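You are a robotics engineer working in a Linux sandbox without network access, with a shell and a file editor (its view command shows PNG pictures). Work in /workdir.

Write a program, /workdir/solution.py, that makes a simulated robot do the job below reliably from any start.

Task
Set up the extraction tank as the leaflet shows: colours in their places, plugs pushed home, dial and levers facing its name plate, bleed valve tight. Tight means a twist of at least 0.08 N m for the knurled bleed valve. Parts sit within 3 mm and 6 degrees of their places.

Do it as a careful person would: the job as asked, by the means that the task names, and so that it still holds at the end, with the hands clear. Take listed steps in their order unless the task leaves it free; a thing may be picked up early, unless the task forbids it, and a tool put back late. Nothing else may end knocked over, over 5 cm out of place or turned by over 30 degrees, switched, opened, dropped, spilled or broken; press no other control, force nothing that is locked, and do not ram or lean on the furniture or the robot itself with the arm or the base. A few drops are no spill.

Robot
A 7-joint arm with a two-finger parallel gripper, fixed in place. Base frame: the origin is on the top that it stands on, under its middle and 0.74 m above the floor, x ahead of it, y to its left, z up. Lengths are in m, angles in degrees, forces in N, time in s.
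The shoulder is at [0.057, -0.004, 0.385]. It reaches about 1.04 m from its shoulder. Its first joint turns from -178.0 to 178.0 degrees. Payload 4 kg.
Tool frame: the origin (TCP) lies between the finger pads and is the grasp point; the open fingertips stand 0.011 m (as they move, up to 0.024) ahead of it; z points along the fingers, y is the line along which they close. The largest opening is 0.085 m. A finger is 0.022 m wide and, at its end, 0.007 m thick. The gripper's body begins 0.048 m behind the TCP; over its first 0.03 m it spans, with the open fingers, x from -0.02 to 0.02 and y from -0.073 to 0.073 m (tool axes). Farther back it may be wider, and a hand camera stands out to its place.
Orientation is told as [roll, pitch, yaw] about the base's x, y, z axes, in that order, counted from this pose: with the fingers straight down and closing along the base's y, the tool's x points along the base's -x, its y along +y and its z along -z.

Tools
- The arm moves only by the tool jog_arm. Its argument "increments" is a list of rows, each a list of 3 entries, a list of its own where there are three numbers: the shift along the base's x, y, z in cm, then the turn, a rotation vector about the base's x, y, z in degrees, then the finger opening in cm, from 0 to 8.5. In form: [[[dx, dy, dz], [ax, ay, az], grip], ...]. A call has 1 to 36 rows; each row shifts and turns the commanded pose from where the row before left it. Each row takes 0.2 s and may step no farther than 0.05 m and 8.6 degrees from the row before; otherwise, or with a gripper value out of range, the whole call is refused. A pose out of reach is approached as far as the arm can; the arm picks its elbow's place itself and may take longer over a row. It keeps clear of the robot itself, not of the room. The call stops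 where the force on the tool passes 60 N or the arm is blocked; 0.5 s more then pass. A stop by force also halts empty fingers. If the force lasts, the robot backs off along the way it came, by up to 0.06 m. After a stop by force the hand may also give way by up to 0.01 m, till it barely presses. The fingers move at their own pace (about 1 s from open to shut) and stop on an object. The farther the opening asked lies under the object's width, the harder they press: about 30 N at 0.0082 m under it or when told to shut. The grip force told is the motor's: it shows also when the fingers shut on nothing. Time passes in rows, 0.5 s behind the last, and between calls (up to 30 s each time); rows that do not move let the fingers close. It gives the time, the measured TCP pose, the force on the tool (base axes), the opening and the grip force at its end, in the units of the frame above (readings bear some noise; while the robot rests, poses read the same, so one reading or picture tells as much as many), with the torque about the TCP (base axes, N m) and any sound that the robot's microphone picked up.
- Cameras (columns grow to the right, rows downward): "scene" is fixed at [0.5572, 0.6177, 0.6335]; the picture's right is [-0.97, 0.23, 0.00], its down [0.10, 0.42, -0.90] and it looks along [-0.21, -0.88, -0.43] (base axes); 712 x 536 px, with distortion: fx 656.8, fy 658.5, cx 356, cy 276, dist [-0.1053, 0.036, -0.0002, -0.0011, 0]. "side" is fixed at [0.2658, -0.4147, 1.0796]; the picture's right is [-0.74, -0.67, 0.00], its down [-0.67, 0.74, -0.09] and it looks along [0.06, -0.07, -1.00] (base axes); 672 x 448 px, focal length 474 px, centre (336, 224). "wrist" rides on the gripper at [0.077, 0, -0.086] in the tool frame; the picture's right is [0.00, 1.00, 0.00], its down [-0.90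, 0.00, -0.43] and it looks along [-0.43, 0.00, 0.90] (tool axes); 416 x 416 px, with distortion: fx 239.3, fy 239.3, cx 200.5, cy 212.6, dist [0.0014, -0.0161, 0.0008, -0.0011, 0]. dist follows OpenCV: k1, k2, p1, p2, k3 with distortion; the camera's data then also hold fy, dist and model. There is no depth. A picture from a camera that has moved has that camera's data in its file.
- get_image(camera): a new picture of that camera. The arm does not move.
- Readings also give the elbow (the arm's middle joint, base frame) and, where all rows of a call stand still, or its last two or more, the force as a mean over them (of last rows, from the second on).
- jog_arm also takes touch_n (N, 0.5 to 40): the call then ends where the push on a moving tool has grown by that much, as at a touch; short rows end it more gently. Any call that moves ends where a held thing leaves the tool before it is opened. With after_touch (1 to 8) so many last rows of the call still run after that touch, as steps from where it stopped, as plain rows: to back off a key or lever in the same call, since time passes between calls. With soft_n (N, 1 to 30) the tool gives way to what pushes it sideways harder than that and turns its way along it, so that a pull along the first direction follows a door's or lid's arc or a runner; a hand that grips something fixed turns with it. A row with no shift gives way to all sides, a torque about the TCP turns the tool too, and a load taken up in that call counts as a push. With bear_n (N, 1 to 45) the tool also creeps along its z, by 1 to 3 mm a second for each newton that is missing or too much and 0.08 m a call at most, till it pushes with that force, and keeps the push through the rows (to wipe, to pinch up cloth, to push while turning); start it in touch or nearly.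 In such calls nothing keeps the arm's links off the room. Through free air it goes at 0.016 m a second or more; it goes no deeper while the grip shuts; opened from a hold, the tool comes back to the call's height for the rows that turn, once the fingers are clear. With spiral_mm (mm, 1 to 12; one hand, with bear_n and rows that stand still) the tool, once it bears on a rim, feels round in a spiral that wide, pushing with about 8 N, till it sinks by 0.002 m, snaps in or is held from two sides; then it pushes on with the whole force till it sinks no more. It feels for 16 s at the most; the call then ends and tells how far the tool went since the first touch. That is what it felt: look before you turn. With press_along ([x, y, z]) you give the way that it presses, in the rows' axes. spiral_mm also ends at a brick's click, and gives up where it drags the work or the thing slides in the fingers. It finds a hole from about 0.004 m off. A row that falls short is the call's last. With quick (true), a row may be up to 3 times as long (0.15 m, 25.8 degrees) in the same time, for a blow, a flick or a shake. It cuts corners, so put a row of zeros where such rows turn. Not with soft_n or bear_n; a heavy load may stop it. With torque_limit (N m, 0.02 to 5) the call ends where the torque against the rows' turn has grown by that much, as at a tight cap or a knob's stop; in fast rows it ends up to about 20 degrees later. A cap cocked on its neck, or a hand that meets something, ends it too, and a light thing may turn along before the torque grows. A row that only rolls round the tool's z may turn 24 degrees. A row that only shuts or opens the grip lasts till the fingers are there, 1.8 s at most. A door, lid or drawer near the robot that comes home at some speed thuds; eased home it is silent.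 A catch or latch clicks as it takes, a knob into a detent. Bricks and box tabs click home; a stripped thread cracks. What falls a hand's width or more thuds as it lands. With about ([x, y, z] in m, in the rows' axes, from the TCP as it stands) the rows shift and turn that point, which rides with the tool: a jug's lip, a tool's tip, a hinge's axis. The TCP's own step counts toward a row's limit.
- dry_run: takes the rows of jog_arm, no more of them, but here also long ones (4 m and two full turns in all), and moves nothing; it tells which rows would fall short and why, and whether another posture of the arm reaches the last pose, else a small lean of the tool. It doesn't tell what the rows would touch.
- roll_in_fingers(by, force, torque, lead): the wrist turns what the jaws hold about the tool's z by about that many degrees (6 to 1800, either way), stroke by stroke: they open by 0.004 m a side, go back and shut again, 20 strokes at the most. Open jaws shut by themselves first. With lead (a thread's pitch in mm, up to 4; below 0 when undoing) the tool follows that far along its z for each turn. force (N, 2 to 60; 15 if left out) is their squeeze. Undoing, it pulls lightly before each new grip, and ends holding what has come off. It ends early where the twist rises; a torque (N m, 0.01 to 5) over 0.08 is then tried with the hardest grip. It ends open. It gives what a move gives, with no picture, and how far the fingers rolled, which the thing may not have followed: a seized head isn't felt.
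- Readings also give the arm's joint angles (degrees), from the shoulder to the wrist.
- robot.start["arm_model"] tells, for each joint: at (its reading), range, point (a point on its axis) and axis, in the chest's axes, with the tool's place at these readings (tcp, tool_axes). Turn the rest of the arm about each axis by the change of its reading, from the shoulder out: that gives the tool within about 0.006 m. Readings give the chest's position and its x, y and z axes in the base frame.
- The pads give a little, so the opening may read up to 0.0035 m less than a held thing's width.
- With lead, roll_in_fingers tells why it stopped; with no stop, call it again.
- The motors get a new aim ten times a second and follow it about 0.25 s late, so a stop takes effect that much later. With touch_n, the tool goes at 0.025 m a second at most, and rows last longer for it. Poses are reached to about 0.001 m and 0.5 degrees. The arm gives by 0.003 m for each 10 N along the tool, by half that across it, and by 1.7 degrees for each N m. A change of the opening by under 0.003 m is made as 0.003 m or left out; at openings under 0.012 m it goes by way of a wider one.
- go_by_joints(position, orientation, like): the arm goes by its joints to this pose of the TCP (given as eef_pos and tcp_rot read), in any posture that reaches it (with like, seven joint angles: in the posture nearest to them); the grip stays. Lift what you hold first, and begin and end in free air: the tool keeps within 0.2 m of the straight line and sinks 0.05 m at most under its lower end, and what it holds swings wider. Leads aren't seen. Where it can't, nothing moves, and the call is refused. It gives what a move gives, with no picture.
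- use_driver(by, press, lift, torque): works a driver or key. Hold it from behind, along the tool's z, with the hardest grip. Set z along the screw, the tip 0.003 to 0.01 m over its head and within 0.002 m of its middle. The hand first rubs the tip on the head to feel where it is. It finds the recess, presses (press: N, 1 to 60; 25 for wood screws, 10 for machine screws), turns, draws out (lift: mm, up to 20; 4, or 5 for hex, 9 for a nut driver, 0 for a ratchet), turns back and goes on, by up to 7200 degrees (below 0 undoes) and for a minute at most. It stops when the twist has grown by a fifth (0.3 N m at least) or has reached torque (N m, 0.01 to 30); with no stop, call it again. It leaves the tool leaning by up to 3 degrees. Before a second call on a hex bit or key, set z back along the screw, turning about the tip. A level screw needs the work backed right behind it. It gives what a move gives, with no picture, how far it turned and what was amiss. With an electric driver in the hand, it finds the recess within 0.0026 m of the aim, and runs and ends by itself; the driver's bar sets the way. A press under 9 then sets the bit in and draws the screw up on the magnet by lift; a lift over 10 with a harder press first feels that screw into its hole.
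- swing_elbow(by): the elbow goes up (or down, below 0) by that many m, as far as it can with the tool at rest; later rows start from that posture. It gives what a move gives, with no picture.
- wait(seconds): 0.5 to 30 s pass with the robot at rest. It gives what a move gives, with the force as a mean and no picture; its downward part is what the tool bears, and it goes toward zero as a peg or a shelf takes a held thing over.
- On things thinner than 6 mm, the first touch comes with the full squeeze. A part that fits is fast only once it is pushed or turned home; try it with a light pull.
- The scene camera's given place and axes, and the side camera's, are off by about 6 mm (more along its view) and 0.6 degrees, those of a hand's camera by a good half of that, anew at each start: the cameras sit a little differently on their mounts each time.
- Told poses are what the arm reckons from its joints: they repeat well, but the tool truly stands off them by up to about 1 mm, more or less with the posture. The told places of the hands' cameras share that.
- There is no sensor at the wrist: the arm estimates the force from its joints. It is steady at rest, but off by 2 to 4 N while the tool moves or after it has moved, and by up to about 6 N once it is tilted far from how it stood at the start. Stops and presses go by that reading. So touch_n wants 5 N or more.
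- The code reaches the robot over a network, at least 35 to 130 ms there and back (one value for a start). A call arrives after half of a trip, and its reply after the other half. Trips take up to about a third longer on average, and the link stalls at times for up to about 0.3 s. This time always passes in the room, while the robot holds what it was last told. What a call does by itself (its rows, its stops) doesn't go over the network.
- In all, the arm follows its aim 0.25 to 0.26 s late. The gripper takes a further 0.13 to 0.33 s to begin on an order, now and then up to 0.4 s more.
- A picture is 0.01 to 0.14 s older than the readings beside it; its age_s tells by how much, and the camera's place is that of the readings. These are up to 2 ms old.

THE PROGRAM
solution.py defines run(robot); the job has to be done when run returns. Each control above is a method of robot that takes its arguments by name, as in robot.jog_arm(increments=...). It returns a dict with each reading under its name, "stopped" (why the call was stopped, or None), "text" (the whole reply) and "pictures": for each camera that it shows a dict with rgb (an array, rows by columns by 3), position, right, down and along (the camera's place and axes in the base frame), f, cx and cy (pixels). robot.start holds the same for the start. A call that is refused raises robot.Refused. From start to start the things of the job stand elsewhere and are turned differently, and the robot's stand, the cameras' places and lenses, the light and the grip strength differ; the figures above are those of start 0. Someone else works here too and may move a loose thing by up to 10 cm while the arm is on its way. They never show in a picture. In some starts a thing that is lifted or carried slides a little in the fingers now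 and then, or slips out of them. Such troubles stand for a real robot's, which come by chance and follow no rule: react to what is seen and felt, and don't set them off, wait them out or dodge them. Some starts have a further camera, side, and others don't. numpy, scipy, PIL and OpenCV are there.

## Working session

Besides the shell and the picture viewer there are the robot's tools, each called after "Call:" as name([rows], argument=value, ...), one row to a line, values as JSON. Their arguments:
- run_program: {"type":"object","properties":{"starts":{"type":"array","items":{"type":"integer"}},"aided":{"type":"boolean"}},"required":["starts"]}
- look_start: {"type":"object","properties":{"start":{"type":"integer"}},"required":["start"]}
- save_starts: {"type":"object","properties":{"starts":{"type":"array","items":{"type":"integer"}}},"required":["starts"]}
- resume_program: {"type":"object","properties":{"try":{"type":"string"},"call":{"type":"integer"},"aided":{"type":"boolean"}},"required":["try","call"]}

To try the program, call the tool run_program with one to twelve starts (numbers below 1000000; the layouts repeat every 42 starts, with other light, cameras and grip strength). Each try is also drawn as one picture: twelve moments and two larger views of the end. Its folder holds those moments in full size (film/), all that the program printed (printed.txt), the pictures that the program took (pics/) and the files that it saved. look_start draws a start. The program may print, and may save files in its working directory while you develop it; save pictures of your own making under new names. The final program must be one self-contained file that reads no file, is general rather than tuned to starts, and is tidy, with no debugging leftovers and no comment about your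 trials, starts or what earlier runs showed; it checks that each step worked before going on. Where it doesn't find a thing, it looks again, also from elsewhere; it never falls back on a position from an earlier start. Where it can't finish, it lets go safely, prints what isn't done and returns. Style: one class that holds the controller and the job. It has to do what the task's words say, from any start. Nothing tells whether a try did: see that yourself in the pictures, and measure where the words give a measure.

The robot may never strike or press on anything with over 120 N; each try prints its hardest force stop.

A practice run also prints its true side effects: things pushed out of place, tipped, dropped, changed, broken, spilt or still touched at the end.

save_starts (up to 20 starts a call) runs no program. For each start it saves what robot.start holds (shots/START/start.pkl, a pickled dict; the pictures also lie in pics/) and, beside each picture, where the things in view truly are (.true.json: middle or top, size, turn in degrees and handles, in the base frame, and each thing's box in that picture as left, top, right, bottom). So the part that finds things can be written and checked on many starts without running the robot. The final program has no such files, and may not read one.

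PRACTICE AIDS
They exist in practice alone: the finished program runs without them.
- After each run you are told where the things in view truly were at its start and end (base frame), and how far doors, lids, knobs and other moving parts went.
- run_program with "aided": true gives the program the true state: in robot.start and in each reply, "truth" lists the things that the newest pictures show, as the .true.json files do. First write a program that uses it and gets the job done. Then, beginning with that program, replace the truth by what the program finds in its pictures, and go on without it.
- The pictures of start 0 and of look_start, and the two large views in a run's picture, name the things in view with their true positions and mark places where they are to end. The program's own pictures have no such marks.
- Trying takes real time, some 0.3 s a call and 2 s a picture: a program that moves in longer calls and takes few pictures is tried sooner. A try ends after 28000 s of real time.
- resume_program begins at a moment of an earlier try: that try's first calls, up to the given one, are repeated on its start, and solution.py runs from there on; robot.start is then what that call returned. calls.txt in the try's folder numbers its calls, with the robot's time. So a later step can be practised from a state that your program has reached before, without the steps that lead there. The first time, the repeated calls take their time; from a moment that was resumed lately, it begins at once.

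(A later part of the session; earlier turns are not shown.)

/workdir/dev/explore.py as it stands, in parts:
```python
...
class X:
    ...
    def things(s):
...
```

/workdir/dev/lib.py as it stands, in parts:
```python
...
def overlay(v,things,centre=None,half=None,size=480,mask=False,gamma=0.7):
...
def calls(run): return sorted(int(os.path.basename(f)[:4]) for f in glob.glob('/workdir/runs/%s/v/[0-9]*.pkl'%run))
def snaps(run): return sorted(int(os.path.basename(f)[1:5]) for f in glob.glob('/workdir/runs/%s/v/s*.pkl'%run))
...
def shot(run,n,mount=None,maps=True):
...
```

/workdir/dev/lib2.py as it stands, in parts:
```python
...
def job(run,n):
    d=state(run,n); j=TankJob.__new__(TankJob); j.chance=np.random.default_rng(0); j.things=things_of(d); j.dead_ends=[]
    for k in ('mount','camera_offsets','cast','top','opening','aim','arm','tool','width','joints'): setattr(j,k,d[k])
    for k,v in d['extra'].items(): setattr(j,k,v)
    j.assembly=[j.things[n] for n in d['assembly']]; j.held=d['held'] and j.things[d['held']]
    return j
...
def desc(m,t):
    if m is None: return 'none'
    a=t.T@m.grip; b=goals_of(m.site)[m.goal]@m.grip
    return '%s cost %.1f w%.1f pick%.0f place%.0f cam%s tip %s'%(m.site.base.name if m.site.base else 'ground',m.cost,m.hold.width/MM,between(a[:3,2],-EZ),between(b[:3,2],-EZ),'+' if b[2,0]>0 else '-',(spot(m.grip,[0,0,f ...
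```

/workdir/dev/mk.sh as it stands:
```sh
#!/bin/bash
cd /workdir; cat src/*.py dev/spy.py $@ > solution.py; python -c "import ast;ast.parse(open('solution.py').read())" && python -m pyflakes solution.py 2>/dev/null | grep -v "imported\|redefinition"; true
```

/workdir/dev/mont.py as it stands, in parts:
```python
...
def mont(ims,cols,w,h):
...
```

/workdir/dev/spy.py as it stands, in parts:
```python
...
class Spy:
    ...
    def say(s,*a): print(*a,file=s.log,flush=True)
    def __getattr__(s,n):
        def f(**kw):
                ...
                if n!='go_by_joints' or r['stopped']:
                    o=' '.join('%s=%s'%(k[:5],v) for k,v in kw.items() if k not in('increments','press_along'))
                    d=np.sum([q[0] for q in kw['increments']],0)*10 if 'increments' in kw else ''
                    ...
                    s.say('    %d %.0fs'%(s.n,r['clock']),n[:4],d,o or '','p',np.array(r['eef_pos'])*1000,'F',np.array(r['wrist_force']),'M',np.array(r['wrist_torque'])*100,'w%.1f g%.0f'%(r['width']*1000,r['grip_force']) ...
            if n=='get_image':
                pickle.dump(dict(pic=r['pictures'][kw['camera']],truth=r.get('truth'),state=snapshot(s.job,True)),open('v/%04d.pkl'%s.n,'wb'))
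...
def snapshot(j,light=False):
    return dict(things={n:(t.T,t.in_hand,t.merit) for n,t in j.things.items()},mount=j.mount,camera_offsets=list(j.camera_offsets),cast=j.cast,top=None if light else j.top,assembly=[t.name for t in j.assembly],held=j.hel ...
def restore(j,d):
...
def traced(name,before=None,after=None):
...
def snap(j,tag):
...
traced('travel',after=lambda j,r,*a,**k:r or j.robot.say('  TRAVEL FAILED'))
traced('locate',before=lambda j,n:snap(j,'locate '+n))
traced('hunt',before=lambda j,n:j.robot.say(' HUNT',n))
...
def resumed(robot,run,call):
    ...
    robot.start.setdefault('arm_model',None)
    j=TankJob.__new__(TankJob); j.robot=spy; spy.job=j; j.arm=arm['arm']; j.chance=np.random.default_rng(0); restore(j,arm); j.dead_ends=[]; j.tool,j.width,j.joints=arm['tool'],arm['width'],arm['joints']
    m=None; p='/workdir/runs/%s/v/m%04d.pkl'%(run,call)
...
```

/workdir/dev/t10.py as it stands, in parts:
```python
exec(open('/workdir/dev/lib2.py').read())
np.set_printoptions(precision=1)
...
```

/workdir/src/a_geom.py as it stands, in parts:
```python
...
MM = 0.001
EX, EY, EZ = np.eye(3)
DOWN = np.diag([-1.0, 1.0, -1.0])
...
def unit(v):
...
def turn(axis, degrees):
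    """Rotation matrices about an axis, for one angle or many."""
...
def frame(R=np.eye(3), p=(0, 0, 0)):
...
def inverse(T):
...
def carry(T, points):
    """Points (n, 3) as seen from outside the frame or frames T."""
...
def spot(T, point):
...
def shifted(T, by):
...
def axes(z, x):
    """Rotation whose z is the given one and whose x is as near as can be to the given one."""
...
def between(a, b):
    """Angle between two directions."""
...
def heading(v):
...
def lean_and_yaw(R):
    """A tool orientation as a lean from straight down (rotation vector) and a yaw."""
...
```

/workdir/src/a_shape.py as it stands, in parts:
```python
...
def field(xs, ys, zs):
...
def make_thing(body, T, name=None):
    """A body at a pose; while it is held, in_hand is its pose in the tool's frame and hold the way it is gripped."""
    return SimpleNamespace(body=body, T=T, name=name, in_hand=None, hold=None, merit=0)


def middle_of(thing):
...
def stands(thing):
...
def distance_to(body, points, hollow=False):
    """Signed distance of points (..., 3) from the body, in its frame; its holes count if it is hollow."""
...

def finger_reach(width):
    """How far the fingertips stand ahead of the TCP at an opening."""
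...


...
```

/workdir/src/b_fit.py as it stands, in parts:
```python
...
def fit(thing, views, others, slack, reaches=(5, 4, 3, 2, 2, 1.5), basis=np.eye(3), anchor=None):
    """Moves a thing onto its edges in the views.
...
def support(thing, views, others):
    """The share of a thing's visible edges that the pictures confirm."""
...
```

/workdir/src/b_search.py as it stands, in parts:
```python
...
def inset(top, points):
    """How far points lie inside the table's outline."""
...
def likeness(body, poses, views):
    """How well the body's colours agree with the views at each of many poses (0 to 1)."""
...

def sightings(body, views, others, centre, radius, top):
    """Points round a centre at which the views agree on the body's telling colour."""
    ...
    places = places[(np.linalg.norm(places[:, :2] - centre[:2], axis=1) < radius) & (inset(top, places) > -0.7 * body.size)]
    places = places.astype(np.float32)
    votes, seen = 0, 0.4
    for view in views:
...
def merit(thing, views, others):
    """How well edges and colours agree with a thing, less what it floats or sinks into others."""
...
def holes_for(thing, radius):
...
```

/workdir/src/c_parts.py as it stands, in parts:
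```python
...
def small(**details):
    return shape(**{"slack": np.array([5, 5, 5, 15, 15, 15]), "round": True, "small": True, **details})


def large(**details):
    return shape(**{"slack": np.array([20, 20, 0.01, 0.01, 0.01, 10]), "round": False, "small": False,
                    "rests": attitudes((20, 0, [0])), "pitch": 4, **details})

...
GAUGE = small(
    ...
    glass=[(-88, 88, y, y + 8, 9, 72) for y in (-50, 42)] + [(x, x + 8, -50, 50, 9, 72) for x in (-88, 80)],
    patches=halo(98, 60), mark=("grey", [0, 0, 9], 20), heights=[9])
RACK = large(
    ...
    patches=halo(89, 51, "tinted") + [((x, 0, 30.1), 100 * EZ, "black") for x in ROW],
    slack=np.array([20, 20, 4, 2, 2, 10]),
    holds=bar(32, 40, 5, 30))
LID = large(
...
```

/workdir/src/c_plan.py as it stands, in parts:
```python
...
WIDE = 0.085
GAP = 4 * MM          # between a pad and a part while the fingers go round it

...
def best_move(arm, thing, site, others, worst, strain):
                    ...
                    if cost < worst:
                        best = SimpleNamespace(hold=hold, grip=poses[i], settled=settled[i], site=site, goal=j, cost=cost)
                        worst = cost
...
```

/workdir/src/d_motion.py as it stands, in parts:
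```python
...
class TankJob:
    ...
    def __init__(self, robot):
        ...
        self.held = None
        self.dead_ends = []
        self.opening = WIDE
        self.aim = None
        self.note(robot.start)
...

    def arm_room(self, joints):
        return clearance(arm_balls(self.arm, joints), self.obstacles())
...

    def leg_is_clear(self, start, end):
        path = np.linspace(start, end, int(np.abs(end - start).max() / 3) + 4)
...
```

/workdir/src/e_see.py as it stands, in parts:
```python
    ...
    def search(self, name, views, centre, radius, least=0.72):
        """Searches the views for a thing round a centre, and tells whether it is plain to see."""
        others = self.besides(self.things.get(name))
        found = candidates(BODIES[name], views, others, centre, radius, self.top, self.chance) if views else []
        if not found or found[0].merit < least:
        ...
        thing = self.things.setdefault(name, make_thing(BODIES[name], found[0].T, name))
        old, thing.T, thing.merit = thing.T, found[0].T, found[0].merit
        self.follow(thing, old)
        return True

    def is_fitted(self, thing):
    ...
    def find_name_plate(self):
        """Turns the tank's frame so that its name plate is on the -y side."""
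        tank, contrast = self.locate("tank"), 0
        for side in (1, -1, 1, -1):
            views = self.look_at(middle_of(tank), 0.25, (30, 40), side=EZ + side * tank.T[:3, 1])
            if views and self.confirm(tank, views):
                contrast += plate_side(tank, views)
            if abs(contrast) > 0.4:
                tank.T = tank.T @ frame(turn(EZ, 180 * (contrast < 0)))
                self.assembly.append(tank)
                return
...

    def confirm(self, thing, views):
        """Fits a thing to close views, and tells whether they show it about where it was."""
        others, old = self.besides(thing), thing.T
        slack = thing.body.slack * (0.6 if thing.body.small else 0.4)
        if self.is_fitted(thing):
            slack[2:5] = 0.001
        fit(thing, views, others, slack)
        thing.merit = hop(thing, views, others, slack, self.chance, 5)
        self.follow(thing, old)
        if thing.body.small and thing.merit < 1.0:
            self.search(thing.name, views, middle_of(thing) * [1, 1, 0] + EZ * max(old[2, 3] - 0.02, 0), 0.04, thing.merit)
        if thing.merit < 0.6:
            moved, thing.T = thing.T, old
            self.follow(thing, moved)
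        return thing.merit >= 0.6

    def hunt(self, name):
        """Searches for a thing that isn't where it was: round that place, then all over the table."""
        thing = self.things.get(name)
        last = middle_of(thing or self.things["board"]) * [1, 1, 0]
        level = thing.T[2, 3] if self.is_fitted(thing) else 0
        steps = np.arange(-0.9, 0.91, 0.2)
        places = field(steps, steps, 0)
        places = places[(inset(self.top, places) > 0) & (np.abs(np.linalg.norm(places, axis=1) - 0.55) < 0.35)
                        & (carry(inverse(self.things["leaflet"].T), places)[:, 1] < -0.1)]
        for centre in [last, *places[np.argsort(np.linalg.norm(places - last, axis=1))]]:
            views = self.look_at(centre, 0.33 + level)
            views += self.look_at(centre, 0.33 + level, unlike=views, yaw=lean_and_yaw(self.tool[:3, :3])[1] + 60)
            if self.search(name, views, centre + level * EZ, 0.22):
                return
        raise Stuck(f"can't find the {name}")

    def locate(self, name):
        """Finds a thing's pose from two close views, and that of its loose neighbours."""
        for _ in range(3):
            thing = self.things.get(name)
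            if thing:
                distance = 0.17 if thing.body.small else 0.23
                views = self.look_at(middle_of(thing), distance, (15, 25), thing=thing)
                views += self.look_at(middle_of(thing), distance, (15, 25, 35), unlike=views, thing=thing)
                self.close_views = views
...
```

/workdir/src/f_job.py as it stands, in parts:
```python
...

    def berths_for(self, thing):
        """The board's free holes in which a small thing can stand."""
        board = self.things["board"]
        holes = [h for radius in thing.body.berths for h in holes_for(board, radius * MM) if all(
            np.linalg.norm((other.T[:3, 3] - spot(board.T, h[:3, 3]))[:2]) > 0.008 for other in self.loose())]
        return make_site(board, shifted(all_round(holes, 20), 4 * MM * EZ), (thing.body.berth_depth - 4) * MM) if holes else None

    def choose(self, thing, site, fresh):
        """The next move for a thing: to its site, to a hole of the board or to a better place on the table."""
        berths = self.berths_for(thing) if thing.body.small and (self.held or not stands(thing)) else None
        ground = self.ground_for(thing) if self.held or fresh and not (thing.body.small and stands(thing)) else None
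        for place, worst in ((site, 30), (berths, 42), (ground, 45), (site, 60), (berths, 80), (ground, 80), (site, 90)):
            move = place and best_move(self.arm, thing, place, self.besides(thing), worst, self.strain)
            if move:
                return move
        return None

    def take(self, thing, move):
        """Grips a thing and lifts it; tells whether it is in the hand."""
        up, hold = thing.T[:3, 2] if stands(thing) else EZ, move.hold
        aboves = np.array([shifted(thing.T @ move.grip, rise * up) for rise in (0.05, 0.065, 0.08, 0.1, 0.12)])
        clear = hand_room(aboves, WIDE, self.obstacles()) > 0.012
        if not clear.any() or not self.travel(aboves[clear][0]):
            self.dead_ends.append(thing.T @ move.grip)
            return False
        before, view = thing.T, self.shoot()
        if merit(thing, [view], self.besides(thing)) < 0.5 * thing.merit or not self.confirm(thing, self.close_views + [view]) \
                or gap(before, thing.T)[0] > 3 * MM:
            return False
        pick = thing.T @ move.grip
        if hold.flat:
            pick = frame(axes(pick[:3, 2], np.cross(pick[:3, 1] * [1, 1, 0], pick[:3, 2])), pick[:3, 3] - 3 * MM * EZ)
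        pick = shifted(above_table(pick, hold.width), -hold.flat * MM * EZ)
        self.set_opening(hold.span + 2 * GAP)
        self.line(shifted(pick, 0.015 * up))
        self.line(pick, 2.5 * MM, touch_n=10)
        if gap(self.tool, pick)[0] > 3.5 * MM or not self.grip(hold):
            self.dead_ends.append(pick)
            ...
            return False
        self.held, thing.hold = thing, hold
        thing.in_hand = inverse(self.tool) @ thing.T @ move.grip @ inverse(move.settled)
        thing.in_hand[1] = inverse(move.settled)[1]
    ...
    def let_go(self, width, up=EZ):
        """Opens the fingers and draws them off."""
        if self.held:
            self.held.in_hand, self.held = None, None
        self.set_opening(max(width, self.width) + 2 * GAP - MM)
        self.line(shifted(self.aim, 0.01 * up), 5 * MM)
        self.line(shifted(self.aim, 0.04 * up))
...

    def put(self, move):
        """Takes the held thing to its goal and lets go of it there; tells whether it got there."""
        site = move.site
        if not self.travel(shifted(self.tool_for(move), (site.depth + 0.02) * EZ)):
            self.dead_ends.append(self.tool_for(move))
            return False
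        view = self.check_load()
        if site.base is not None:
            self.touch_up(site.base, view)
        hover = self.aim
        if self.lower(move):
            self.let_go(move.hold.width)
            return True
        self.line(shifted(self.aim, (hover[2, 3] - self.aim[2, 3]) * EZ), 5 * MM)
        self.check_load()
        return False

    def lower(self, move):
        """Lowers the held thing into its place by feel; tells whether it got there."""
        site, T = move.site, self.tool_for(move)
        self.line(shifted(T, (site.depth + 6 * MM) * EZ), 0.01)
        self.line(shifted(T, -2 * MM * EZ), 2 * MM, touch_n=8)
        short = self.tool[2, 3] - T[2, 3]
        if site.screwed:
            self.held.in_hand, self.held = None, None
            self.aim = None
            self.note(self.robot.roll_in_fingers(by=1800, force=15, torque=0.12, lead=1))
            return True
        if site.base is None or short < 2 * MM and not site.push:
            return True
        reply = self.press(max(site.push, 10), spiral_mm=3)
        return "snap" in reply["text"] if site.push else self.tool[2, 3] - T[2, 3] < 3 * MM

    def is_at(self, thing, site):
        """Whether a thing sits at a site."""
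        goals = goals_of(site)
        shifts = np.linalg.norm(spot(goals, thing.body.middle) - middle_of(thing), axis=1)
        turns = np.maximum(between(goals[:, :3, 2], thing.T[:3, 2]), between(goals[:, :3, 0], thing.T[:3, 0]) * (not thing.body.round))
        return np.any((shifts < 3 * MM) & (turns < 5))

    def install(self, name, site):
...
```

```bash
cd /workdir; cp -r src src_013; python - <<'EOF'
import re
def sub(f,a,b,n=1):
    s=open(f).read(); assert s.count(a)>=1,(f,a); open(f,'w').write(s.replace(a,b) if n==0 else s.replace(a,b,n))
# motion
s=open('src/d_motion.py').read()
i=s.index('    def leg_is_clear'); 
s=s[:i]+'''    def over(self, T):
        """The lowest pose straight over the given one at which the hand and its load are in free air."""
        poses = shifted(T, np.arange(0, 0.2, 0.006)[:, None] * EZ)
        rise = np.minimum(self.load_room(poses), FREE).argmax()
        return pulled_in(self.arm, poses[rise]) if rise else T

    def leg_is_clear(self, start, end, margins):
        """Whether the links and the hand keep their margins on the way between two postures."""
        sweep = np.linalg.norm(np.diff(arm_balls(self.arm, np.linspace(start, end, 5)), axis=0), axis=-1).sum(0).max()
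        path = np.linspace(start, end, int(sweep / 0.012 + np.abs(end - start)[4:].max() / 3) + 3)
        return self.arm_room(path).min() > margins[0] and self.load_room(forward(self.arm, path)[2]).min() > margins[1]

    def raised(self, joints, lift):
        T = shifted(forward(self.arm, joints[None])[2][0], lift * EZ)
        found = postures(self.arm, pulled_in(self.arm, T), np.arange(-60, 61, 5))
        return found[np.abs(found - joints).sum(1).argmin()]

    def route(self, end):
        """Joint angles to pass on the way to the given ones, or None."""
        start, middle = self.joints, (self.joints + end) / 2
        both = np.array([start, end])
        margins = [min(FREE, room.min()) - 4 * MM
                   for room in (self.arm_room(both), self.load_room(forward(self.arm, both)[2]))]
        ways = [[]]
        for lift in (0.04, 0.08, 0.14, 0.22, 0.32):
            a, b, m = (self.raised(q, lift) for q in (start, end, middle))
            ways += [[m], [a], [b], [a, b], [a, m, b]]
        for way in ways:
            stops = [start, *way, end]
            inside = all(np.all((q > self.arm.range[:, 0] + 2) & (q < self.arm.range[:, 1] - 2)) for q in way)
            if inside and all(self.leg_is_clear(a, b, margins) for a, b in zip(stops, stops[1:])):
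                return [q for a, b in zip(stops, stops[1:]) for q in straight_legs(self.arm, a, b)]
        return None

    def swing_to(self, T):
        """Takes the tool by the joints to a pose in free air; tells whether it got there."""
        ends, costs = self.good_postures(T)
        for end in ends[np.argsort(costs + 0.15 * np.abs(ends - self.joints).max(1))[:4]]:
            stops = self.route(end)
            if stops is None:
                continue
            poses = [*forward(self.arm, np.array(stops))[2][:-1], T]
            try:
                for pose, joints in zip(poses, stops):
                    self.aim = pose
                    angles = Rotation.from_matrix(pose[:3, :3] @ DOWN).as_euler("xyz", degrees=True)
                    self.note(self.robot.go_by_joints(
                        position=list(pose[:3, 3]), orientation=list(angles), like=list(joints)))
                    if self.reply["stopped"]:
                        return False
            except self.robot.Refused:
                self.aim = self.tool
                continue
            return True
        return False

    def travel(self, T):
        """Takes the tool straight up into free air, across and straight down to a pose; tells whether it got there."""
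        start, end = self.over(self.aim), self.over(T)
        if start is not self.aim:
            self.line(start)
        return self.swing_to(end) and (end is T or not self.line(T)["stopped"])
'''
s=s.replace('''    def arm_room(self, joints):''','''    def load_room(self, poses):
        return clearance(placed(self.load_balls(), poses), self.obstacles())

    def arm_room(self, joints):''')
s=s.replace('''        if self.held:
            self.held.T = self.tool @ self.held.in_hand
            if "left''','''        if self.held:
            self.held.T = self.tool @ self.held.in_hand
            self.held.fast |= "snap" in reply["text"].partition("heard")[2]
            if "left''')
s=s.replace('''        self.dead_ends = []
''','''        self.dead_ends = []
        self.close_views = []
''')
open('src/d_motion.py','w').write(s)
sub('src/c_plan.py','''GAP = 4 * MM ''','''FREE = 0.024          # round the hand while it travels
GAP = 4 * MM ''')
sub('src/a_shape.py','in_hand=None, hold=None, merit=0)','in_hand=None, hold=None, merit=0, fast=False)')
# search
sub('src/b_search.py','''def sightings(body''','''def ground_level(places, others):
    """How much higher than on the board a small thing would lie at places."""
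    level = np.zeros(len(places))
    for other in others:
        local = carry(inverse(other.T), places)[:, :2]
        for box in other.body.boxes if not other.body.small else ():
            inside = np.all((local > box[:2, 0]) & (local < box[:2, 1]), 1) & (box[2, 1] < 0.12)
            level = np.maximum(level, inside * (other.T[2, 3] + box[2, 1] - 0.024))
    return level


def sightings(body''')
sub('src/b_search.py','''    places = places.astype(np.float32)
''','''    places = (places + body.small * ground_level(places, others)[:, None] * EZ).astype(np.float32)
''')
sub('src/c_parts.py','''"round": True, "small": True, **details''','''"round": True, "small": True,
                    "twofold": False, **details''')
sub('src/c_parts.py','''"rests": attitudes((20, 0, [0])), "pitch": 4,''','''"twofold": False, "rests": attitudes((20, 0, [0])), "pitch": 4,''')
sub('src/c_parts.py','''mark=("grey", [0, 0, 9], 20), heights=[9])''','''mark=("grey", [0, 0, 9], 20), heights=[9], twofold=True)''')
sub('src/c_parts.py','''    slack=np.array([20, 20, 4, 2, 2, 10]),
    holds=bar(32, 40, 5, 30))''','''    slack=np.array([20, 20, 4, 2, 2, 10]), twofold=True, holds=bar(32, 40, 5, 30))''')
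# seeing
s=open('src/e_see.py').read()
s=s.replace('''            if clearance(placed(self.load_balls(), tools[k:k + 1]), self.obstacles())[0] > 0.02 \\
                    and self.good_postures(tools[k])[1].min(initial=999) < 60:''','''            if self.load_room(tools[k:k + 1])[0] >= FREE and self.good_postures(tools[k])[1].min(initial=999) < 60:''')
s=s.replace('''        others = self.besides(self.things.get(name))
        found =''','''        thing = self.things.get(name)
        others = [other for other in self.besides(thing) if not (self.is_fitted(thing) and self.is_fitted(other))]
        found =''')
s=s.replace('''        old, thing.T, thing.merit = thing.T, found[0].T, found[0].merit
''','''        old, thing.T, thing.merit = thing.T, found[0].T, found[0].merit
        if thing.body.twofold and thing.T[:3, 0] @ old[:3, 0] < 0:
            thing.T = thing.T @ frame(turn(EZ, 180))
''')
s=s.replace('''        tank, contrast = self.locate("tank"), 0
        for side in (1, -1, 1, -1):
            views = self.look_at(middle_of(tank), 0.25, (30, 40), side=EZ + side * tank.T[:3, 1])
            if views and self.confirm(tank, views):
                contrast += plate_side(tank, views)
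''','''        tank, contrast = self.locate("tank"), 0
        for side in (1, -1) * 3:
            views = self.look_at(middle_of(tank), 0.25, (30, 40), side=EZ + side * tank.T[:3, 1])
            if views and self.confirm(tank, views):
                contrast += plate_side(tank, views)
            else:
                self.locate("tank")
''')
i=s.index('    def confirm')
s=s[:i]+'''    def confirm(self, thing, views):
        """Fits a thing to close views, and tells whether they show it about where it was."""
        others, old = self.besides(thing), thing.T
        slack = thing.body.slack * (0.6 if thing.body.small else 0.4)
        if self.is_fitted(thing):
            slack[2:5] = 0.001
        fit(thing, views, others, slack)
        thing.merit = hop(thing, views, others, slack, self.chance, 5)
        if thing.merit < (0.6 if thing.body.small else 0.7):
            thing.T = old
            return thing.body.small and self.search(thing.name, views, middle_of(thing) * [1, 1, 0], 0.06, 0.75)
        self.follow(thing, old)
        if thing.body.small and thing.merit < 1.0:
            self.search(thing.name, views, middle_of(thing) * [1, 1, 0], 0.06, thing.merit + 0.03)
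        return True

    def check_round(self, centre, radius, views, but):
        """Sees that the loose things round a place are still where they were."""
        for other in self.loose():
            if other is not but and np.linalg.norm(middle_of(other) - centre) < radius:
                if not self.confirm(other, views):
                    self.search(other.name, views, centre * [1, 1, 0], 0.15, 0.8)

    def hunt(self, name):
        """Searches for a thing that isn't where it was: round that place, then all over the table."""
        thing = self.things.get(name)
        if self.is_fitted(thing):
            thing = self.things["lid" if self.is_fitted(self.things["lid"]) else "tank"]
            name = thing.name
        last = middle_of(thing or self.things["board"]) * [1, 1, 0]
        level = thing.T[2, 3] if self.is_fitted(thing) else 0
        steps = np.arange(-0.9, 0.91, 0.2)
        places = field(steps, steps, 0)
        places = places[(inset(self.top, places) > 0) & (np.abs(np.linalg.norm(places, axis=1) - 0.55) < 0.35)
                        & (carry(inverse(self.things["leaflet"].T), places)[:, 1] < -0.1)]
        for centre in [last, *places[np.argsort(np.linalg.norm(places - last, axis=1))]]:
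            views = []
            for _ in range(3 if centre is last else 2):
                views += self.look_at(centre + level * EZ, 0.3, unlike=views, yaw=lean_and_yaw(self.tool[:3, :3])[1] + 60)
            if self.search(name, views, centre + level * EZ, 0.22):
                self.check_round(centre, 0.13, views, self.things[name])
                return
        raise Stuck(f"can't find the {name}")

    def look_closely(self, thing):
        """Finds a thing's pose, and that of its loose neighbours, from two close views; tells whether it is there."""
        distance = 0.17 if thing.body.small else 0.23
        views = self.look_at(middle_of(thing), distance, (15, 25), thing=thing)
        views += self.look_at(middle_of(thing), distance, (15, 25, 35), unlike=views, thing=thing)
        self.close_views = views
        if not (views and self.confirm(thing, views)):
            return False
        self.check_round(middle_of(thing), 0.08, views, thing)
        return True

    def locate(self, name):
        """The thing of that name, with its pose from close views, wherever it has got to."""
        for _ in range(3):
            if name in self.things and self.look_closely(self.things[name]):
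                return self.things[name]
            self.hunt(name)
        raise Stuck(f"can't make out the {name}")

    def loose(self):
        return [t for t in self.things.values() if t.body.small and not self.is_fitted(t) and t is not self.held]

    def check_load(self):
        """Pictures the held thing and finds how it lies in the fingers; the view is the result."""
        view, thing = self.shoot(), self.held
        others, basis, expected = self.besides(thing), axes(thing.T[:3, 2], self.tool[:3, 1]), thing.in_hand
        fit(thing, [view], others, [0.1, 0.2, 0.2, 0.2, 0.1, 0.2], (2, 2), basis)
        best, thing.merit = thing.T, support(thing, [view], others)

        def attempt(shift, twist, gain):
            thing.T = self.tool @ frame(turn(EY, twist), shift) @ expected
            fit(thing, [view], others, [0.4, 1, 1, 3, 1, 3 if thing.body.small else 1], (4, 3, 2, 2, 1.5), basis)
            return support(thing, [view], others) - gain, gain, thing.T

        downs = unit(np.array([thing.hung, -self.tool[2, :3]]) * [1, 0, 1])
        trials = [attempt(far * MM * down, twist, 0.12) for down in downs[:1 + (between(*downs) > 15)]
                  for far in (3, 6, 9, 12, 16) for twist in (0, -7, 7)]
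        if max([thing.merit] + [t[0] + t[1] for t in trials]) < 0.42:
            trials += [attempt(s * [5 * MM, 0, 5 * MM], 20 * s[1], 0.2) for s in self.chance.normal(size=(60, 3))]
        score, gain, T = max(trials, key=lambda trial: trial[0])
        if score > thing.merit:
            best, thing.merit = T, score + gain
        thing.T, thing.in_hand, thing.hung = best, inverse(self.tool) @ best, downs[1]
        return view

    def touch_up(self, thing, view):
        """Corrects a standing thing's place by the little that one view can be trusted with; tells whether it is there."""
        old, others = thing.T, self.besides(thing)
        fit(thing, [view], others, [0.5, 0.5, 0.001, 0.001, 0.001, 0.2], (3, 2, 2))
        self.follow(thing, old)
        return support(thing, [view], others) > 0.27
'''
open('src/e_see.py','w').write(s)
# job
s=open('src/f_job.py').read()
i=s.index('    def berths_for'); k=s.index('    def take(')
s=s[:i]+'''    def berths_for(self, thing):
        """The board's free holes in which a small thing can stand, away from where it is."""
        board = self.things["board"]
        taken = [other.T[:3, 3] for other in self.loose() if stands(other)]
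        holes = [h for radius in thing.body.berths for h in holes_for(board, radius * MM)
                 if all(np.linalg.norm((place - spot(board.T, h[:3, 3]))[:2]) > 0.008 for place in taken)]
        return make_site(board, shifted(all_round(holes, 20), 4 * MM * EZ), (thing.body.berth_depth - 4) * MM) if holes else None

    def choose(self, thing, site, fresh):
        """The next move: a thing to its site, to a hole of the board or to a better place, or a neighbour out of its way."""
        upright = thing.body.small and stands(thing) and not self.held
        berths = self.berths_for(thing) if thing.body.small and not (upright and site) else None
        ground = self.ground_for(thing) if self.held or fresh and not upright else None
        easy, hard = ((site, 30), (berths, 42), (ground, 45)), ((site, 60), (berths, 80), (ground, 80), (site, 90))

        def first(options, others):
            moves = (place and best_move(self.arm, thing, place, others, worst, self.strain) for place, worst in options)
            return next(filter(None, moves), None)

        others = self.besides(thing)
        move = first(easy, others)
        if move or self.held or not site:
            return move or first(hard, others)
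        near = sorted((t for t in self.loose() if t is not thing and t.name not in self.set_aside and apart(t, thing) < 0.03),
                      key=lambda t: apart(t, thing))
        for options in (easy, hard):
            move = options is hard and first(hard, others)
            if move:
                return move
            for group in [[t] for t in near] + [near] * (len(near) > 1):
                if first(options, [other for other in others if not any(other is t for t in group)]):
                    move = next(filter(None, (self.choose(t, None, True) for t in group)), None)
                    if move:
                        return move
        return None

'''+s[k:]
s=s.replace('''        self.held, thing.hold = thing, hold
''','''        self.held, thing.hold, thing.hung = thing, hold, -self.tool[2, :3]
''')
i=s.index('    def put(');
s=s[:i]+'''    def put(self, move):
        """Takes the held thing to its goal and lets go of it there; tells whether it got there."""
        site = move.site
        if not self.travel(shifted(self.tool_for(move), (site.depth + 0.02) * EZ)):
            self.dead_ends.append(self.tool_for(move))
            return False
        view, hover = self.check_load(), self.aim
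        if site.base is not None and not self.touch_up(site.base, view):
            return False
        if self.lower(move):
            self.let_go(move.hold.width)
            return True
        self.line(shifted(self.aim, (hover[2, 3] - self.aim[2, 3]) * EZ), 5 * MM)
        self.check_load()
        return False

    def lower(self, move):
        """Lowers the held thing into its place by feel; tells whether it got there."""
        site, thing, T = move.site, self.held, self.tool_for(move)

        def short():
            return self.tool[2, 3] - T[2, 3]

        self.line(shifted(T, (site.depth + 0.016) * EZ), 0.01)
        self.line(shifted(T, -2 * MM * EZ), 2 * MM, touch_n=8)
        if site.base is None:
            if short() > 3 * MM:
                self.line(shifted(T, -2 * MM * EZ), 2 * MM, touch_n=8)
            return True
        if site.screwed:
            return self.screw_in()
        entered = max(site.depth / 2, min(site.depth - 0.012, 0.014)) - 2 * MM * (not site.push)
        if short() > entered and not thing.fast:
            self.press(site.push or 10, spiral_mm=3)
        if site.push and short() < entered and not thing.fast:
            self.line(shifted(self.aim, -0.014 * EZ), MM, touch_n=32)
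        self.line(shifted(self.aim, max(self.reply["wrist_force"][2] - 4, 0) * 0.25 * MM * EZ))
        return thing.fast if site.push else short() < entered + MM

    def screw_in(self):
        """Turns the held thing down its thread till it is tight."""
        thing = self.held
        thing.in_hand, self.held = None, None
        for _ in range(5):
            self.aim = None
            reply = self.note(self.robot.roll_in_fingers(by=1800, force=15, torque=0.12, lead=1))
            thing.fast = bool(reply["stopped"]) or reply["fingers rolled"] < 200
            if thing.fast:
                break
        return True

    def is_at(self, thing, site):
        """Whether a thing sits at a site."""
        goals = goals_of(site)
        shifts = np.linalg.norm(spot(goals, thing.body.middle) - middle_of(thing), axis=1)
        turns = np.maximum(between(goals[:, :3, 2], thing.T[:3, 2]), between(goals[:, :3, 0], thing.T[:3, 0]) * (not thing.body.round))
        return np.any((shifts < 3 * MM) & (turns < 5))

    def is_home(self, name, site):
        """Looks for a thing, and tells whether it is at its site, and fast there if it has to be."""
        thing = self.things.get(name)
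        if thing and thing.fast:
            self.look_closely(thing)
        else:
            thing = self.locate(name)
        if np.linalg.norm(middle_of(thing) - spot(goals_of(site)[0], thing.body.middle)) < 0.03:
            self.confirm(site.base, self.close_views)
        return thing.fast if site.push or site.screwed else self.is_at(thing, site)

    def carry_out(self, move):
        """Makes a move, trying again while the thing is in the hand; the move that was made is the result, if any."""
        thing = move.thing
        try:
            if not self.take(thing, move):
                return None
            for misses in range(6):
                if self.put(move):
                    return move
                if move.site.base is not None:
                    self.locate(move.site.base.name)
                move = self.choose(thing, move.site if misses < 2 and move.site.base else None, False)
                if move is None:
                    break
        except Slipped:
            self.let_go(thing.hold.width)
            self.hunt(thing.name)
            return None
        raise Stuck(f"can't put the {thing.name} down")

    def install(self, name, site):
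        """Brings a thing to its site, and sees that it is there."""
        laid = False
        self.set_aside = []
        for _ in range(12):
            if self.is_home(name, site):
                return
            thing = self.things[name]
            move = self.choose(thing, site, not laid) or laid and self.choose(thing, site, True)
            if not move:
                break
            if move.thing is thing:
                move = self.carry_out(move)
                laid = move.site.base is None if move else laid
            else:
                self.set_aside.append(move.thing.name)
                move = self.choose(self.locate(move.thing.name), None, True)
                if move and self.carry_out(move):
                    self.locate(move.thing.name)
        raise Stuck(f"the {name} isn't in its place")

    def sites(self):
        """The steps of the leaflet: each part with its site."""
        def at(*place):
            return frame(p=np.array(place) * MM)

        tank, rack, lid = (self.things[name] for name in ("tank", "rack", "lid"))
        return {
            "rack": make_site(tank, all_round(at(0, 0, 10), 180), 0.062),
            **{f"{c} tube": make_site(rack, all_round(at(x, 0, 3)), 0.027) for c, x in zip(COLOURS, ROW)},
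            "lid": make_site(tank, at(0, 0, 65), 0.008),
            "gauge": make_site(lid, at(-66, 33, 19.7), 0.0105, push=26),
            "valve": make_site(lid, all_round(at(66, 33, 20)), 0.01, screwed=True),
            **{f"stopcock {k + 1}": make_site(lid, at(x, 0, 21), 0.009, push=26) for k, x in enumerate(ROW)},
            **{f"{c} cartridge": make_site(lid, all_round(at(x, 0, 47.5)), 0.009, push=26) for c, x in zip(COLOURS, ROW)}}

    def assemble(self):
        tank = self.things["tank"]
        for name, site in self.sites().items():
            if self.is_fitted(self.things.get(name)):
                continue
            self.install(name, site)
            thing = self.things[name]
            self.assembly.append(thing)
            if thing.body.small:
                thing.T = goals_of(site)[0]
            else:
                yaw = heading(thing.T[:3, 0]) + 180 * (thing.T[:3, 0] @ tank.T[:3, 0] < 0)
                thing.T = frame(turn(EZ, yaw), [*thing.T[:2, 3], goals_of(site)[0, 2, 3]])

    def work(self):
        self.survey()
        self.assemble()
'''
open('src/f_job.py','w').write(s)
sub('src/c_plan.py','SimpleNamespace(hold=hold, grip=poses[i], settled=settled[i], site=site, goal=j, cost=cost)','SimpleNamespace(thing=thing, hold=hold, grip=poses[i], settled=settled[i],\n                                               site=site, goal=j, cost=cost)')
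sub('src/a_shape.py','''def finger_reach''','''def apart(thing, other):
    """The width of the gap between two things."""
    return distance_to(other.body, carry(inverse(other.T) @ thing.T, thing.body.points)).min()


def finger_reach''')
sub('src/d_motion.py','''        self.close_views = []
''','''        self.close_views = []
        self.set_aside = []
''')
# spy
sub('dev/spy.py',"""            if n=='get_image':""","""            if n=='roll_in_fingers': s.say('    ROLL',{k:v for k,v in r.items() if k not in ('pictures','text','truth','joint angles','elbow','chest position','chest axes')})
            if n=='get_image':""")
sub('dev/spy.py',"traced('locate',before=lambda j,n:snap(j,'locate '+n))","traced('look_closely',before=lambda j,t:snap(j,'locate '+t.name))")
sub('dev/spy.py',"a=t.T@m.grip;","t=m.thing; a=t.T@m.grip;")
sub('dev/spy.py',"o=' '.join('%s=%s'%(k[:5],v) for k,v in kw.items() if k not in('increments','press_along'))","o=' '.join('%s=%s'%(k[:5],v) for k,v in kw.items() if k not in('increments','press_along','position','orientation','like'))")
sub('dev/spy.py',"extra={k:getattr(j,k) for k in getattr(j,'KEEP',()) if hasattr(j,k)})","fast=[n for n,t in j.things.items() if t.fast],extra={})")
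sub('dev/spy.py',"    j.assembly=[j.things[n]","    for n in d.get('fast',()): j.things[n].fast=True\n    j.assembly=[j.things[n]")
sub('dev/spy.py',"j.dead_ends=[];","j.dead_ends=[]; j.set_aside=[]; j.close_views=[];")
sub('dev/lib2.py',"j.dead_ends=[]","j.dead_ends=[]; j.set_aside=[]; j.close_views=[]")
sub('dev/lib2.py',"    a=t.T@m.grip;","    t=m.thing; a=t.T@m.grip;")
sub('dev/lib2.py',"return '%s cost","return t.name+' > %s cost")
EOF
dev/mk.sh; export OMP_NUM_THREADS=1; cat > dev/t8.py <<'EOF'
exec(open('/workdir/dev/lib2.py').read())
for run in sys.argv[1:]:
    j=job(run,snaps(run)[0]); S=j.sites(); j.assembly=[j.things['tank']]
    for name,site in S.items():
        t=j.things[name]; laid=False; j.set_aside=[]
        for k in range(5):
            t0=time.time(); m=j.choose(t,site,not laid); print(name,'tilt %.0f'%between(t.T[:3,2],EZ),desc(m,t),m and 'flat'*m.hold.flat,m and m.hold.skew,'%.1fs'%(time.time()-t0))
            if not m: break
            m.thing.T=goals_of(m.site)[m.goal]
            if m.thing is t: laid=m.site.base is None
            else: j.set_aside.append(m.thing.name)
            if m.site is site: break
        t.T=goals_of(site)[0]; j.assembly.append(t)
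EOF
python dev/t8.py 013_start27
```

```text
rack tilt 0 rack > ground cost 11.2 w32.0 pick30 place30 cam- tip [ 1.5 -0.  14.4]  0 1.5s
rack tilt 0 rack > tank cost 10.1 w32.0 pick0 place0 cam+ tip [-4.  -0.  23.5]  0 1.3s
red tube tilt 2 red tube > rack cost 7.8 w18.0 pick2 place0 cam+ tip [-0.  -0.  31.5]  0 1.4s
yellow tube tilt 1 yellow tube > rack cost 5.2 w18.0 pick1 place0 cam- tip [ 0.   0.  31.5]  0 0.6s
blue tube tilt 1 blue tube > rack cost 5.9 w18.0 pick1 place0 cam- tip [-0.  -0.  31.5]  0 0.6s
lid tilt 1 lid > ground cost 22.6 w26.0 pick25 place25 cam- tip [23.6  0.  22.1]  0 0.4s
lid tilt 0 lid > tank cost 6.4 w26.0 pick0 place0 cam- tip [ 0. -0. 20.]  0 0.1s
gauge tilt 1 gauge > lid cost 5.5 w19.8 pick1 place0 cam- tip [-0. -0. 44.]  0 0.1s
valve tilt 2 valve > lid cost 7.1 w25.4 pick2 place0 cam- tip [-0.  -0.  15.5]  0 0.1s
stopcock 1 tilt 91 stopcock 1 > ground cost 34.3 w35.0 pick1 place0 cam+ tip [ 1.   0.3 17.5]  0 1.4s
stopcock 1 tilt 90 stopcock 1 > board cost 30.9 w26.0 pick45 place45 cam+ tip [ 1.5 -5.4 19.8] flat 0 0.3s
stopcock 1 tilt 0 stopcock 1 > lid cost 3.4 w14.9 pick0 place0 cam+ tip [ 0.   0.  14.5]  0 0.1s
stopcock 2 tilt 0 stopcock 2 > lid cost 2.2 w14.9 pick0 place0 cam- tip [ 0.  -0.  14.5]  0 0.1s
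stopcock 3 tilt 67 stopcock 3 > ground cost 29.0 w14.9 pick33 place16 cam+ tip [-1.4 -0.9 17.9]  0 1.7s
stopcock 3 tilt 90 stopcock 3 > board cost 31.2 w26.0 pick45 place45 cam+ tip [ 1.4 -5.5 19.8] flat 0 0.3s
stopcock 3 tilt 0 stopcock 3 > lid cost 2.3 w14.9 pick0 place0 cam+ tip [ 0.  -0.  14.5]  0 0.1s
red cartridge tilt 8 red cartridge > lid cost 9.3 w18.6 pick23 place30 cam- tip [ 0.1  0.5 21.4]  0 0.5s
yellow cartridge tilt 0 yellow cartridge > lid cost 8.9 w18.6 pick30 place30 cam- tip [ 0.   0.5 21.4]  0 0.6s
blue cartridge tilt 94 blue cartridge > lid cost 27.5 w18.6 pick33 place65 cam+ tip [ 0.6 -3.6 30.8]  0 1.2s
```

```bash
cd /workdir; python - <<'EOF'
def sub(f,a,b):
    s=open(f).read(); assert s.count(a)==1,(f,a); open(f,'w').write(s.replace(a,b))
sub('src/f_job.py','entered = max(site.depth / 2, min(site.depth - 0.012, 0.014)) - 2 * MM * (not site.push)','entered = np.clip(site.depth / 2, 3 * MM, 13 * MM)')
sub('src/f_job.py','short() < entered + MM','short() < entered')
sub('src/a_shape.py','hold=None, merit=0, fast=False)','hold=None, hung=None, merit=0, fast=False)')
EOF
export OMP_NUM_THREADS=1; grep -n "gauge" runs/011_start*/log.txt runs/012_start*/log.txt runs/013_start2/log.txt | cut -c1-140| head -20; ls runs/011_start0/v | tr '\n' ' '; cat dev/t_small.py
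```

```text
runs/011_start0/log.txt:11:  search 19 gauge 6 False  
runs/011_start0/log.txt:19:  search 25 gauge 9 False  
runs/011_start0/log.txt:20:  search 31 gauge 12 False  
runs/011_start21/log.txt:11:  search 25 gauge 6 True 1.20 err [0.8 1.  0.1] tilt 72/71 yaw -128.5/-129.0
runs/012_start2/log.txt:11:  search 19 gauge 6 True 0.88 err [ 1.4  1.5 -0.9] tilt 97/94 yaw -117.7/-117.0
runs/012_start27/log.txt:11:  search 21 gauge 6 True 0.85 err [-0.4  1.  -0.3] tilt 1/0 yaw -179.1/-180.0
runs/012_start27/log.txt:318:SNAP 334 locate gauge cpu 74
runs/012_start27/log.txt:319:  search 338 gauge 2 False  
runs/012_start27/log.txt:320:  confirm 338 gauge 2 True 0.88 err [-0.3  1.3 -0.7] tilt 1/0 yaw -179.3/-180.0
runs/012_start27/log.txt:323: choose gauge -> lid cost 2.7 w19.8 pick1 place2 cam- tip [-0.  0. 44.]
runs/012_start27/log.txt:324:  search 340 gauge 3 False  
runs/012_start27/log.txt:325:  confirm 340 gauge 3 True 0.93 err [-0.2  0.7 -0.3] tilt 1/0 yaw -179.9/-180.0
runs/012_start27/log.txt:346:SNAP 358 locate gauge cpu 80
runs/012_start27/log.txt:347:  search 363 gauge 2 False  
runs/012_start27/log.txt:348:  confirm 363 gauge 2 False 0.32 err [  7.9   0.2 -34.1] tilt 6/3 yaw -174.3/-174.0
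runs/012_start27/log.txt:349: HUNT gauge
runs/012_start27/log.txt:350:  search 367 gauge 2 True 0.95 err [ 0.4  1.2 -0.3] tilt 2/3 yaw -174.3/-174.0
runs/012_start27/log.txt:351:  search 371 gauge 2 False  
runs/012_start27/log.txt:352:  confirm 371 gauge 2 True 0.83 err [-0.   0.8 -1. ] tilt 2/3 yaw -173.8/-174.0
runs/013_start2/log.txt:11:  search 19 gauge 6 True 0.91 err [ 1.   1.4 -0.2] tilt 96/94 yaw -117.6/-117.0
0003.pkl 0005.pkl 0007.pkl 0009.pkl 0011.pkl 0013.pkl 0015.pkl 0017.pkl 0019.pkl 0021.pkl 0023.pkl 0025.pkl 0027.pkl 0029.pkl 0031.pkl 0033.pkl 0035.pkl 0037.pkl 0039.pkl 0041.pkl 0045.pkl 0048.pkl 0050.pkl 0053.pkl 0060.pkl 0064.pkl 0072.pkl 0074.pkl 0078.pkl 0085.pkl 0089.pkl 0097.pkl 0099.pkl m0064.pkl m0089.pkl s0031.pkl s0037.pkl s0045.pkl s0064.pkl s0070.pkl s0089.pkl s0095.pkl s0099.pkl exec(open('/workdir/dev/lib.py').read()); exec(open('/workdir/dev/models.py').read())
exec(open('/workdir/dev/dims.py').read().split('def rect')[0].split('\n',1)[1])
rng=np.random.default_rng(0); ims=[]; store={}
for r in RUNS[int(sys.argv[1])::2]:
    A=load(r); TR=truth_of(A); cast=colour_cast(A[:3]); V=A[3:8]
    for v in A[:8]: v.maps=colour_maps(v,cast)
    top=table_top(A[:3]); tr=TR['cartridge board']
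    board=SimpleNamespace(body=BOARD,T=frame(turn(EZ,tr['yaw']),[*tr['centre'][:2],0]))
    delta=calib([(lambda d:BOARD,board,[5,5,.05,.02,.02,2],range(8))],A[:8],{},[],verbose=False)
    for v in A[8:]: v.T=v.tool@CAMERA@delta
    tr=TR['extraction tank']; tank=SimpleNamespace(body=TANK,T=frame(turn(EZ,tr['yaw']),[*tr['centre'][:2],0]))
    out=[]; th=[]; t0=time.time()
    for name,body in [(c+' sorbent cartridge',cart(D,c)) for c in ('red','yellow','blue')]+[('vacuum gauge',gauge(D)),('knurled bleed valve',valve(D))]+[(c+' collection tube',tube(D,c)) for c in ('red','yellow','blue')]+[('white stopcock',cock(D))]*3:
        res=candidates(body,V,[board,tank]+th,board.T[:3,3],0.28,top,rng)
        if not res: out.append(name+' NONE'); continue
        t=res[0]; k=min([k for k in TR if k.startswith(name)],key=lambda k:np.linalg.norm(spot(t.T,body.middle)-TR[k]['centre']))
        e=np.linalg.norm(spot(t.T,body.middle)-TR[k]['centre']); t.name=k; th.append(t); et=abs(between(t.T[:3,2],EZ)-TR[k]['tilt'])
        out.append('%s %.2f%s%s'%(k[0]+k.split()[1][:4],t.merit,' ERR%.0f'%(e/MM) if e>0.006 else '',' TILT%.0f'%et if et>8 else ''))
    print(r[-7:],' '.join(out),'%.0fs'%(time.time()-t0)); ims.append(overlay(V[0],th,board.T[:3,3],150,640))
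    store[r]=(delta,board.T,{t.name:t.T for t in th})
pickle.dump(store,open('/workdir/dev/store%s.pkl'%sys.argv[1],'wb'))
cv2.imwrite('/workdir/viz/a%s.png'%sys.argv[1],mont(ims[:6],3,640,640))
```

```bash
cd /workdir; export OMP_NUM_THREADS=1; cat > dev/t11.py <<'EOF'
exec(open('/workdir/dev/lib2.py').read())
ims=[]
for run,ns in (('011_start0',(9,11,13,15,17,19)),('013_start27',(10,12,14,17,19,21))):
    ns=[n for n in calls(run) if n<=ns[-1]][-6:]
    V=[shot(run,n) for n in ns]; j=job(run,snaps(run)[0])
    tr=[t for v in V for t in v.truth if t['name']=='vacuum gauge'][0]; print(tr)
    others=[t for n,t in j.things.items() if n!='gauge']
    for yaw in (0,180):
        g=make_thing(GAUGE,frame(turn(EZ,tr['yaw']+yaw),[tr['centre'][0],tr['centre'][1],0.0097]))
        fit(g,V,others,g.body.slack*.3); print(yaw,support(g,V,others),likeness(GAUGE,g.T[None],V),merit(g,V,others),g.T[:3,3])
        if yaw==0: ims+=[overlay(v,[g]*(k%2),middle_of(g),45,300) for k,v in enumerate(V)]
    f=candidates(GAUGE,V,others,j.things['board'].T[:3,3],0.3,j.top,j.chance)
    for t in f[:4]: print('  ',t.merit,middle_of(t),between(t.T[:3,2],EZ),heading(t.T[:3,0]))
cv2.imwrite('/workdir/viz/a.png',mont(ims,6,300,300))
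EOF
python dev/t11.py
```

```text
{'name': 'vacuum gauge', 'centre': [0.34, -0.31, 0.043], 'size': [0.042, 0.02, 0.067], 'yaw': 90.0, 'tilt': 0, 'foot_top_z': [0.009, 0.076]}
0 0.5343737481172017 [0.2629] 0.6921158013875417 [ 0.3396 -0.3107  0.012 ]
180 0.4776865332026673 [0.1741] 0.582172201444645 [ 0.3392 -0.3106  0.0122]
   0.6721766280037919 [ 0.3396 -0.3104  0.0447] 1.2049140628991513 94.74408969531991
   0.37392532327794703 [ 0.3408 -0.3094  0.0431] 3.665153200487299 149.63094929376928
   0.36635091796769054 [ 0.3386 -0.3094  0.0435] 3.252916896324482 60.027290068943934
   0.24495428015616738 [ 0.3438 -0.4417  0.0468] 110.83965287800504 97.5212578609831
{'name': 'vacuum gauge', 'centre': [0.41, 0.39, 0.043], 'size': [0.042, 0.02, 0.067], 'yaw': -180.0, 'tilt': 0, 'foot_top_z': [0.009, 0.076]}
0 0.7035582102404805 [0.2511] 0.8542353845702382 [0.4099 0.3911 0.0094]
180 0.5948370074695106 [0.2124] 0.7222889339393135 [0.4097 0.3907 0.01  ]
   0.8231902965662976 [0.4098 0.3908 0.0428] 0.45259501459629886 -178.6408987935936
   0.7065415349971306 [0.4097 0.3914 0.0426] 1.2268185054692462 -176.23077971478386
   0.3089553783203691 [0.3542 0.23   0.0403] 65.78963493166634 62.66078570751357
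   0.28181503900214866 [0.3345 0.225  0.0474] 86.93957277126786 -41.883353666601494
```

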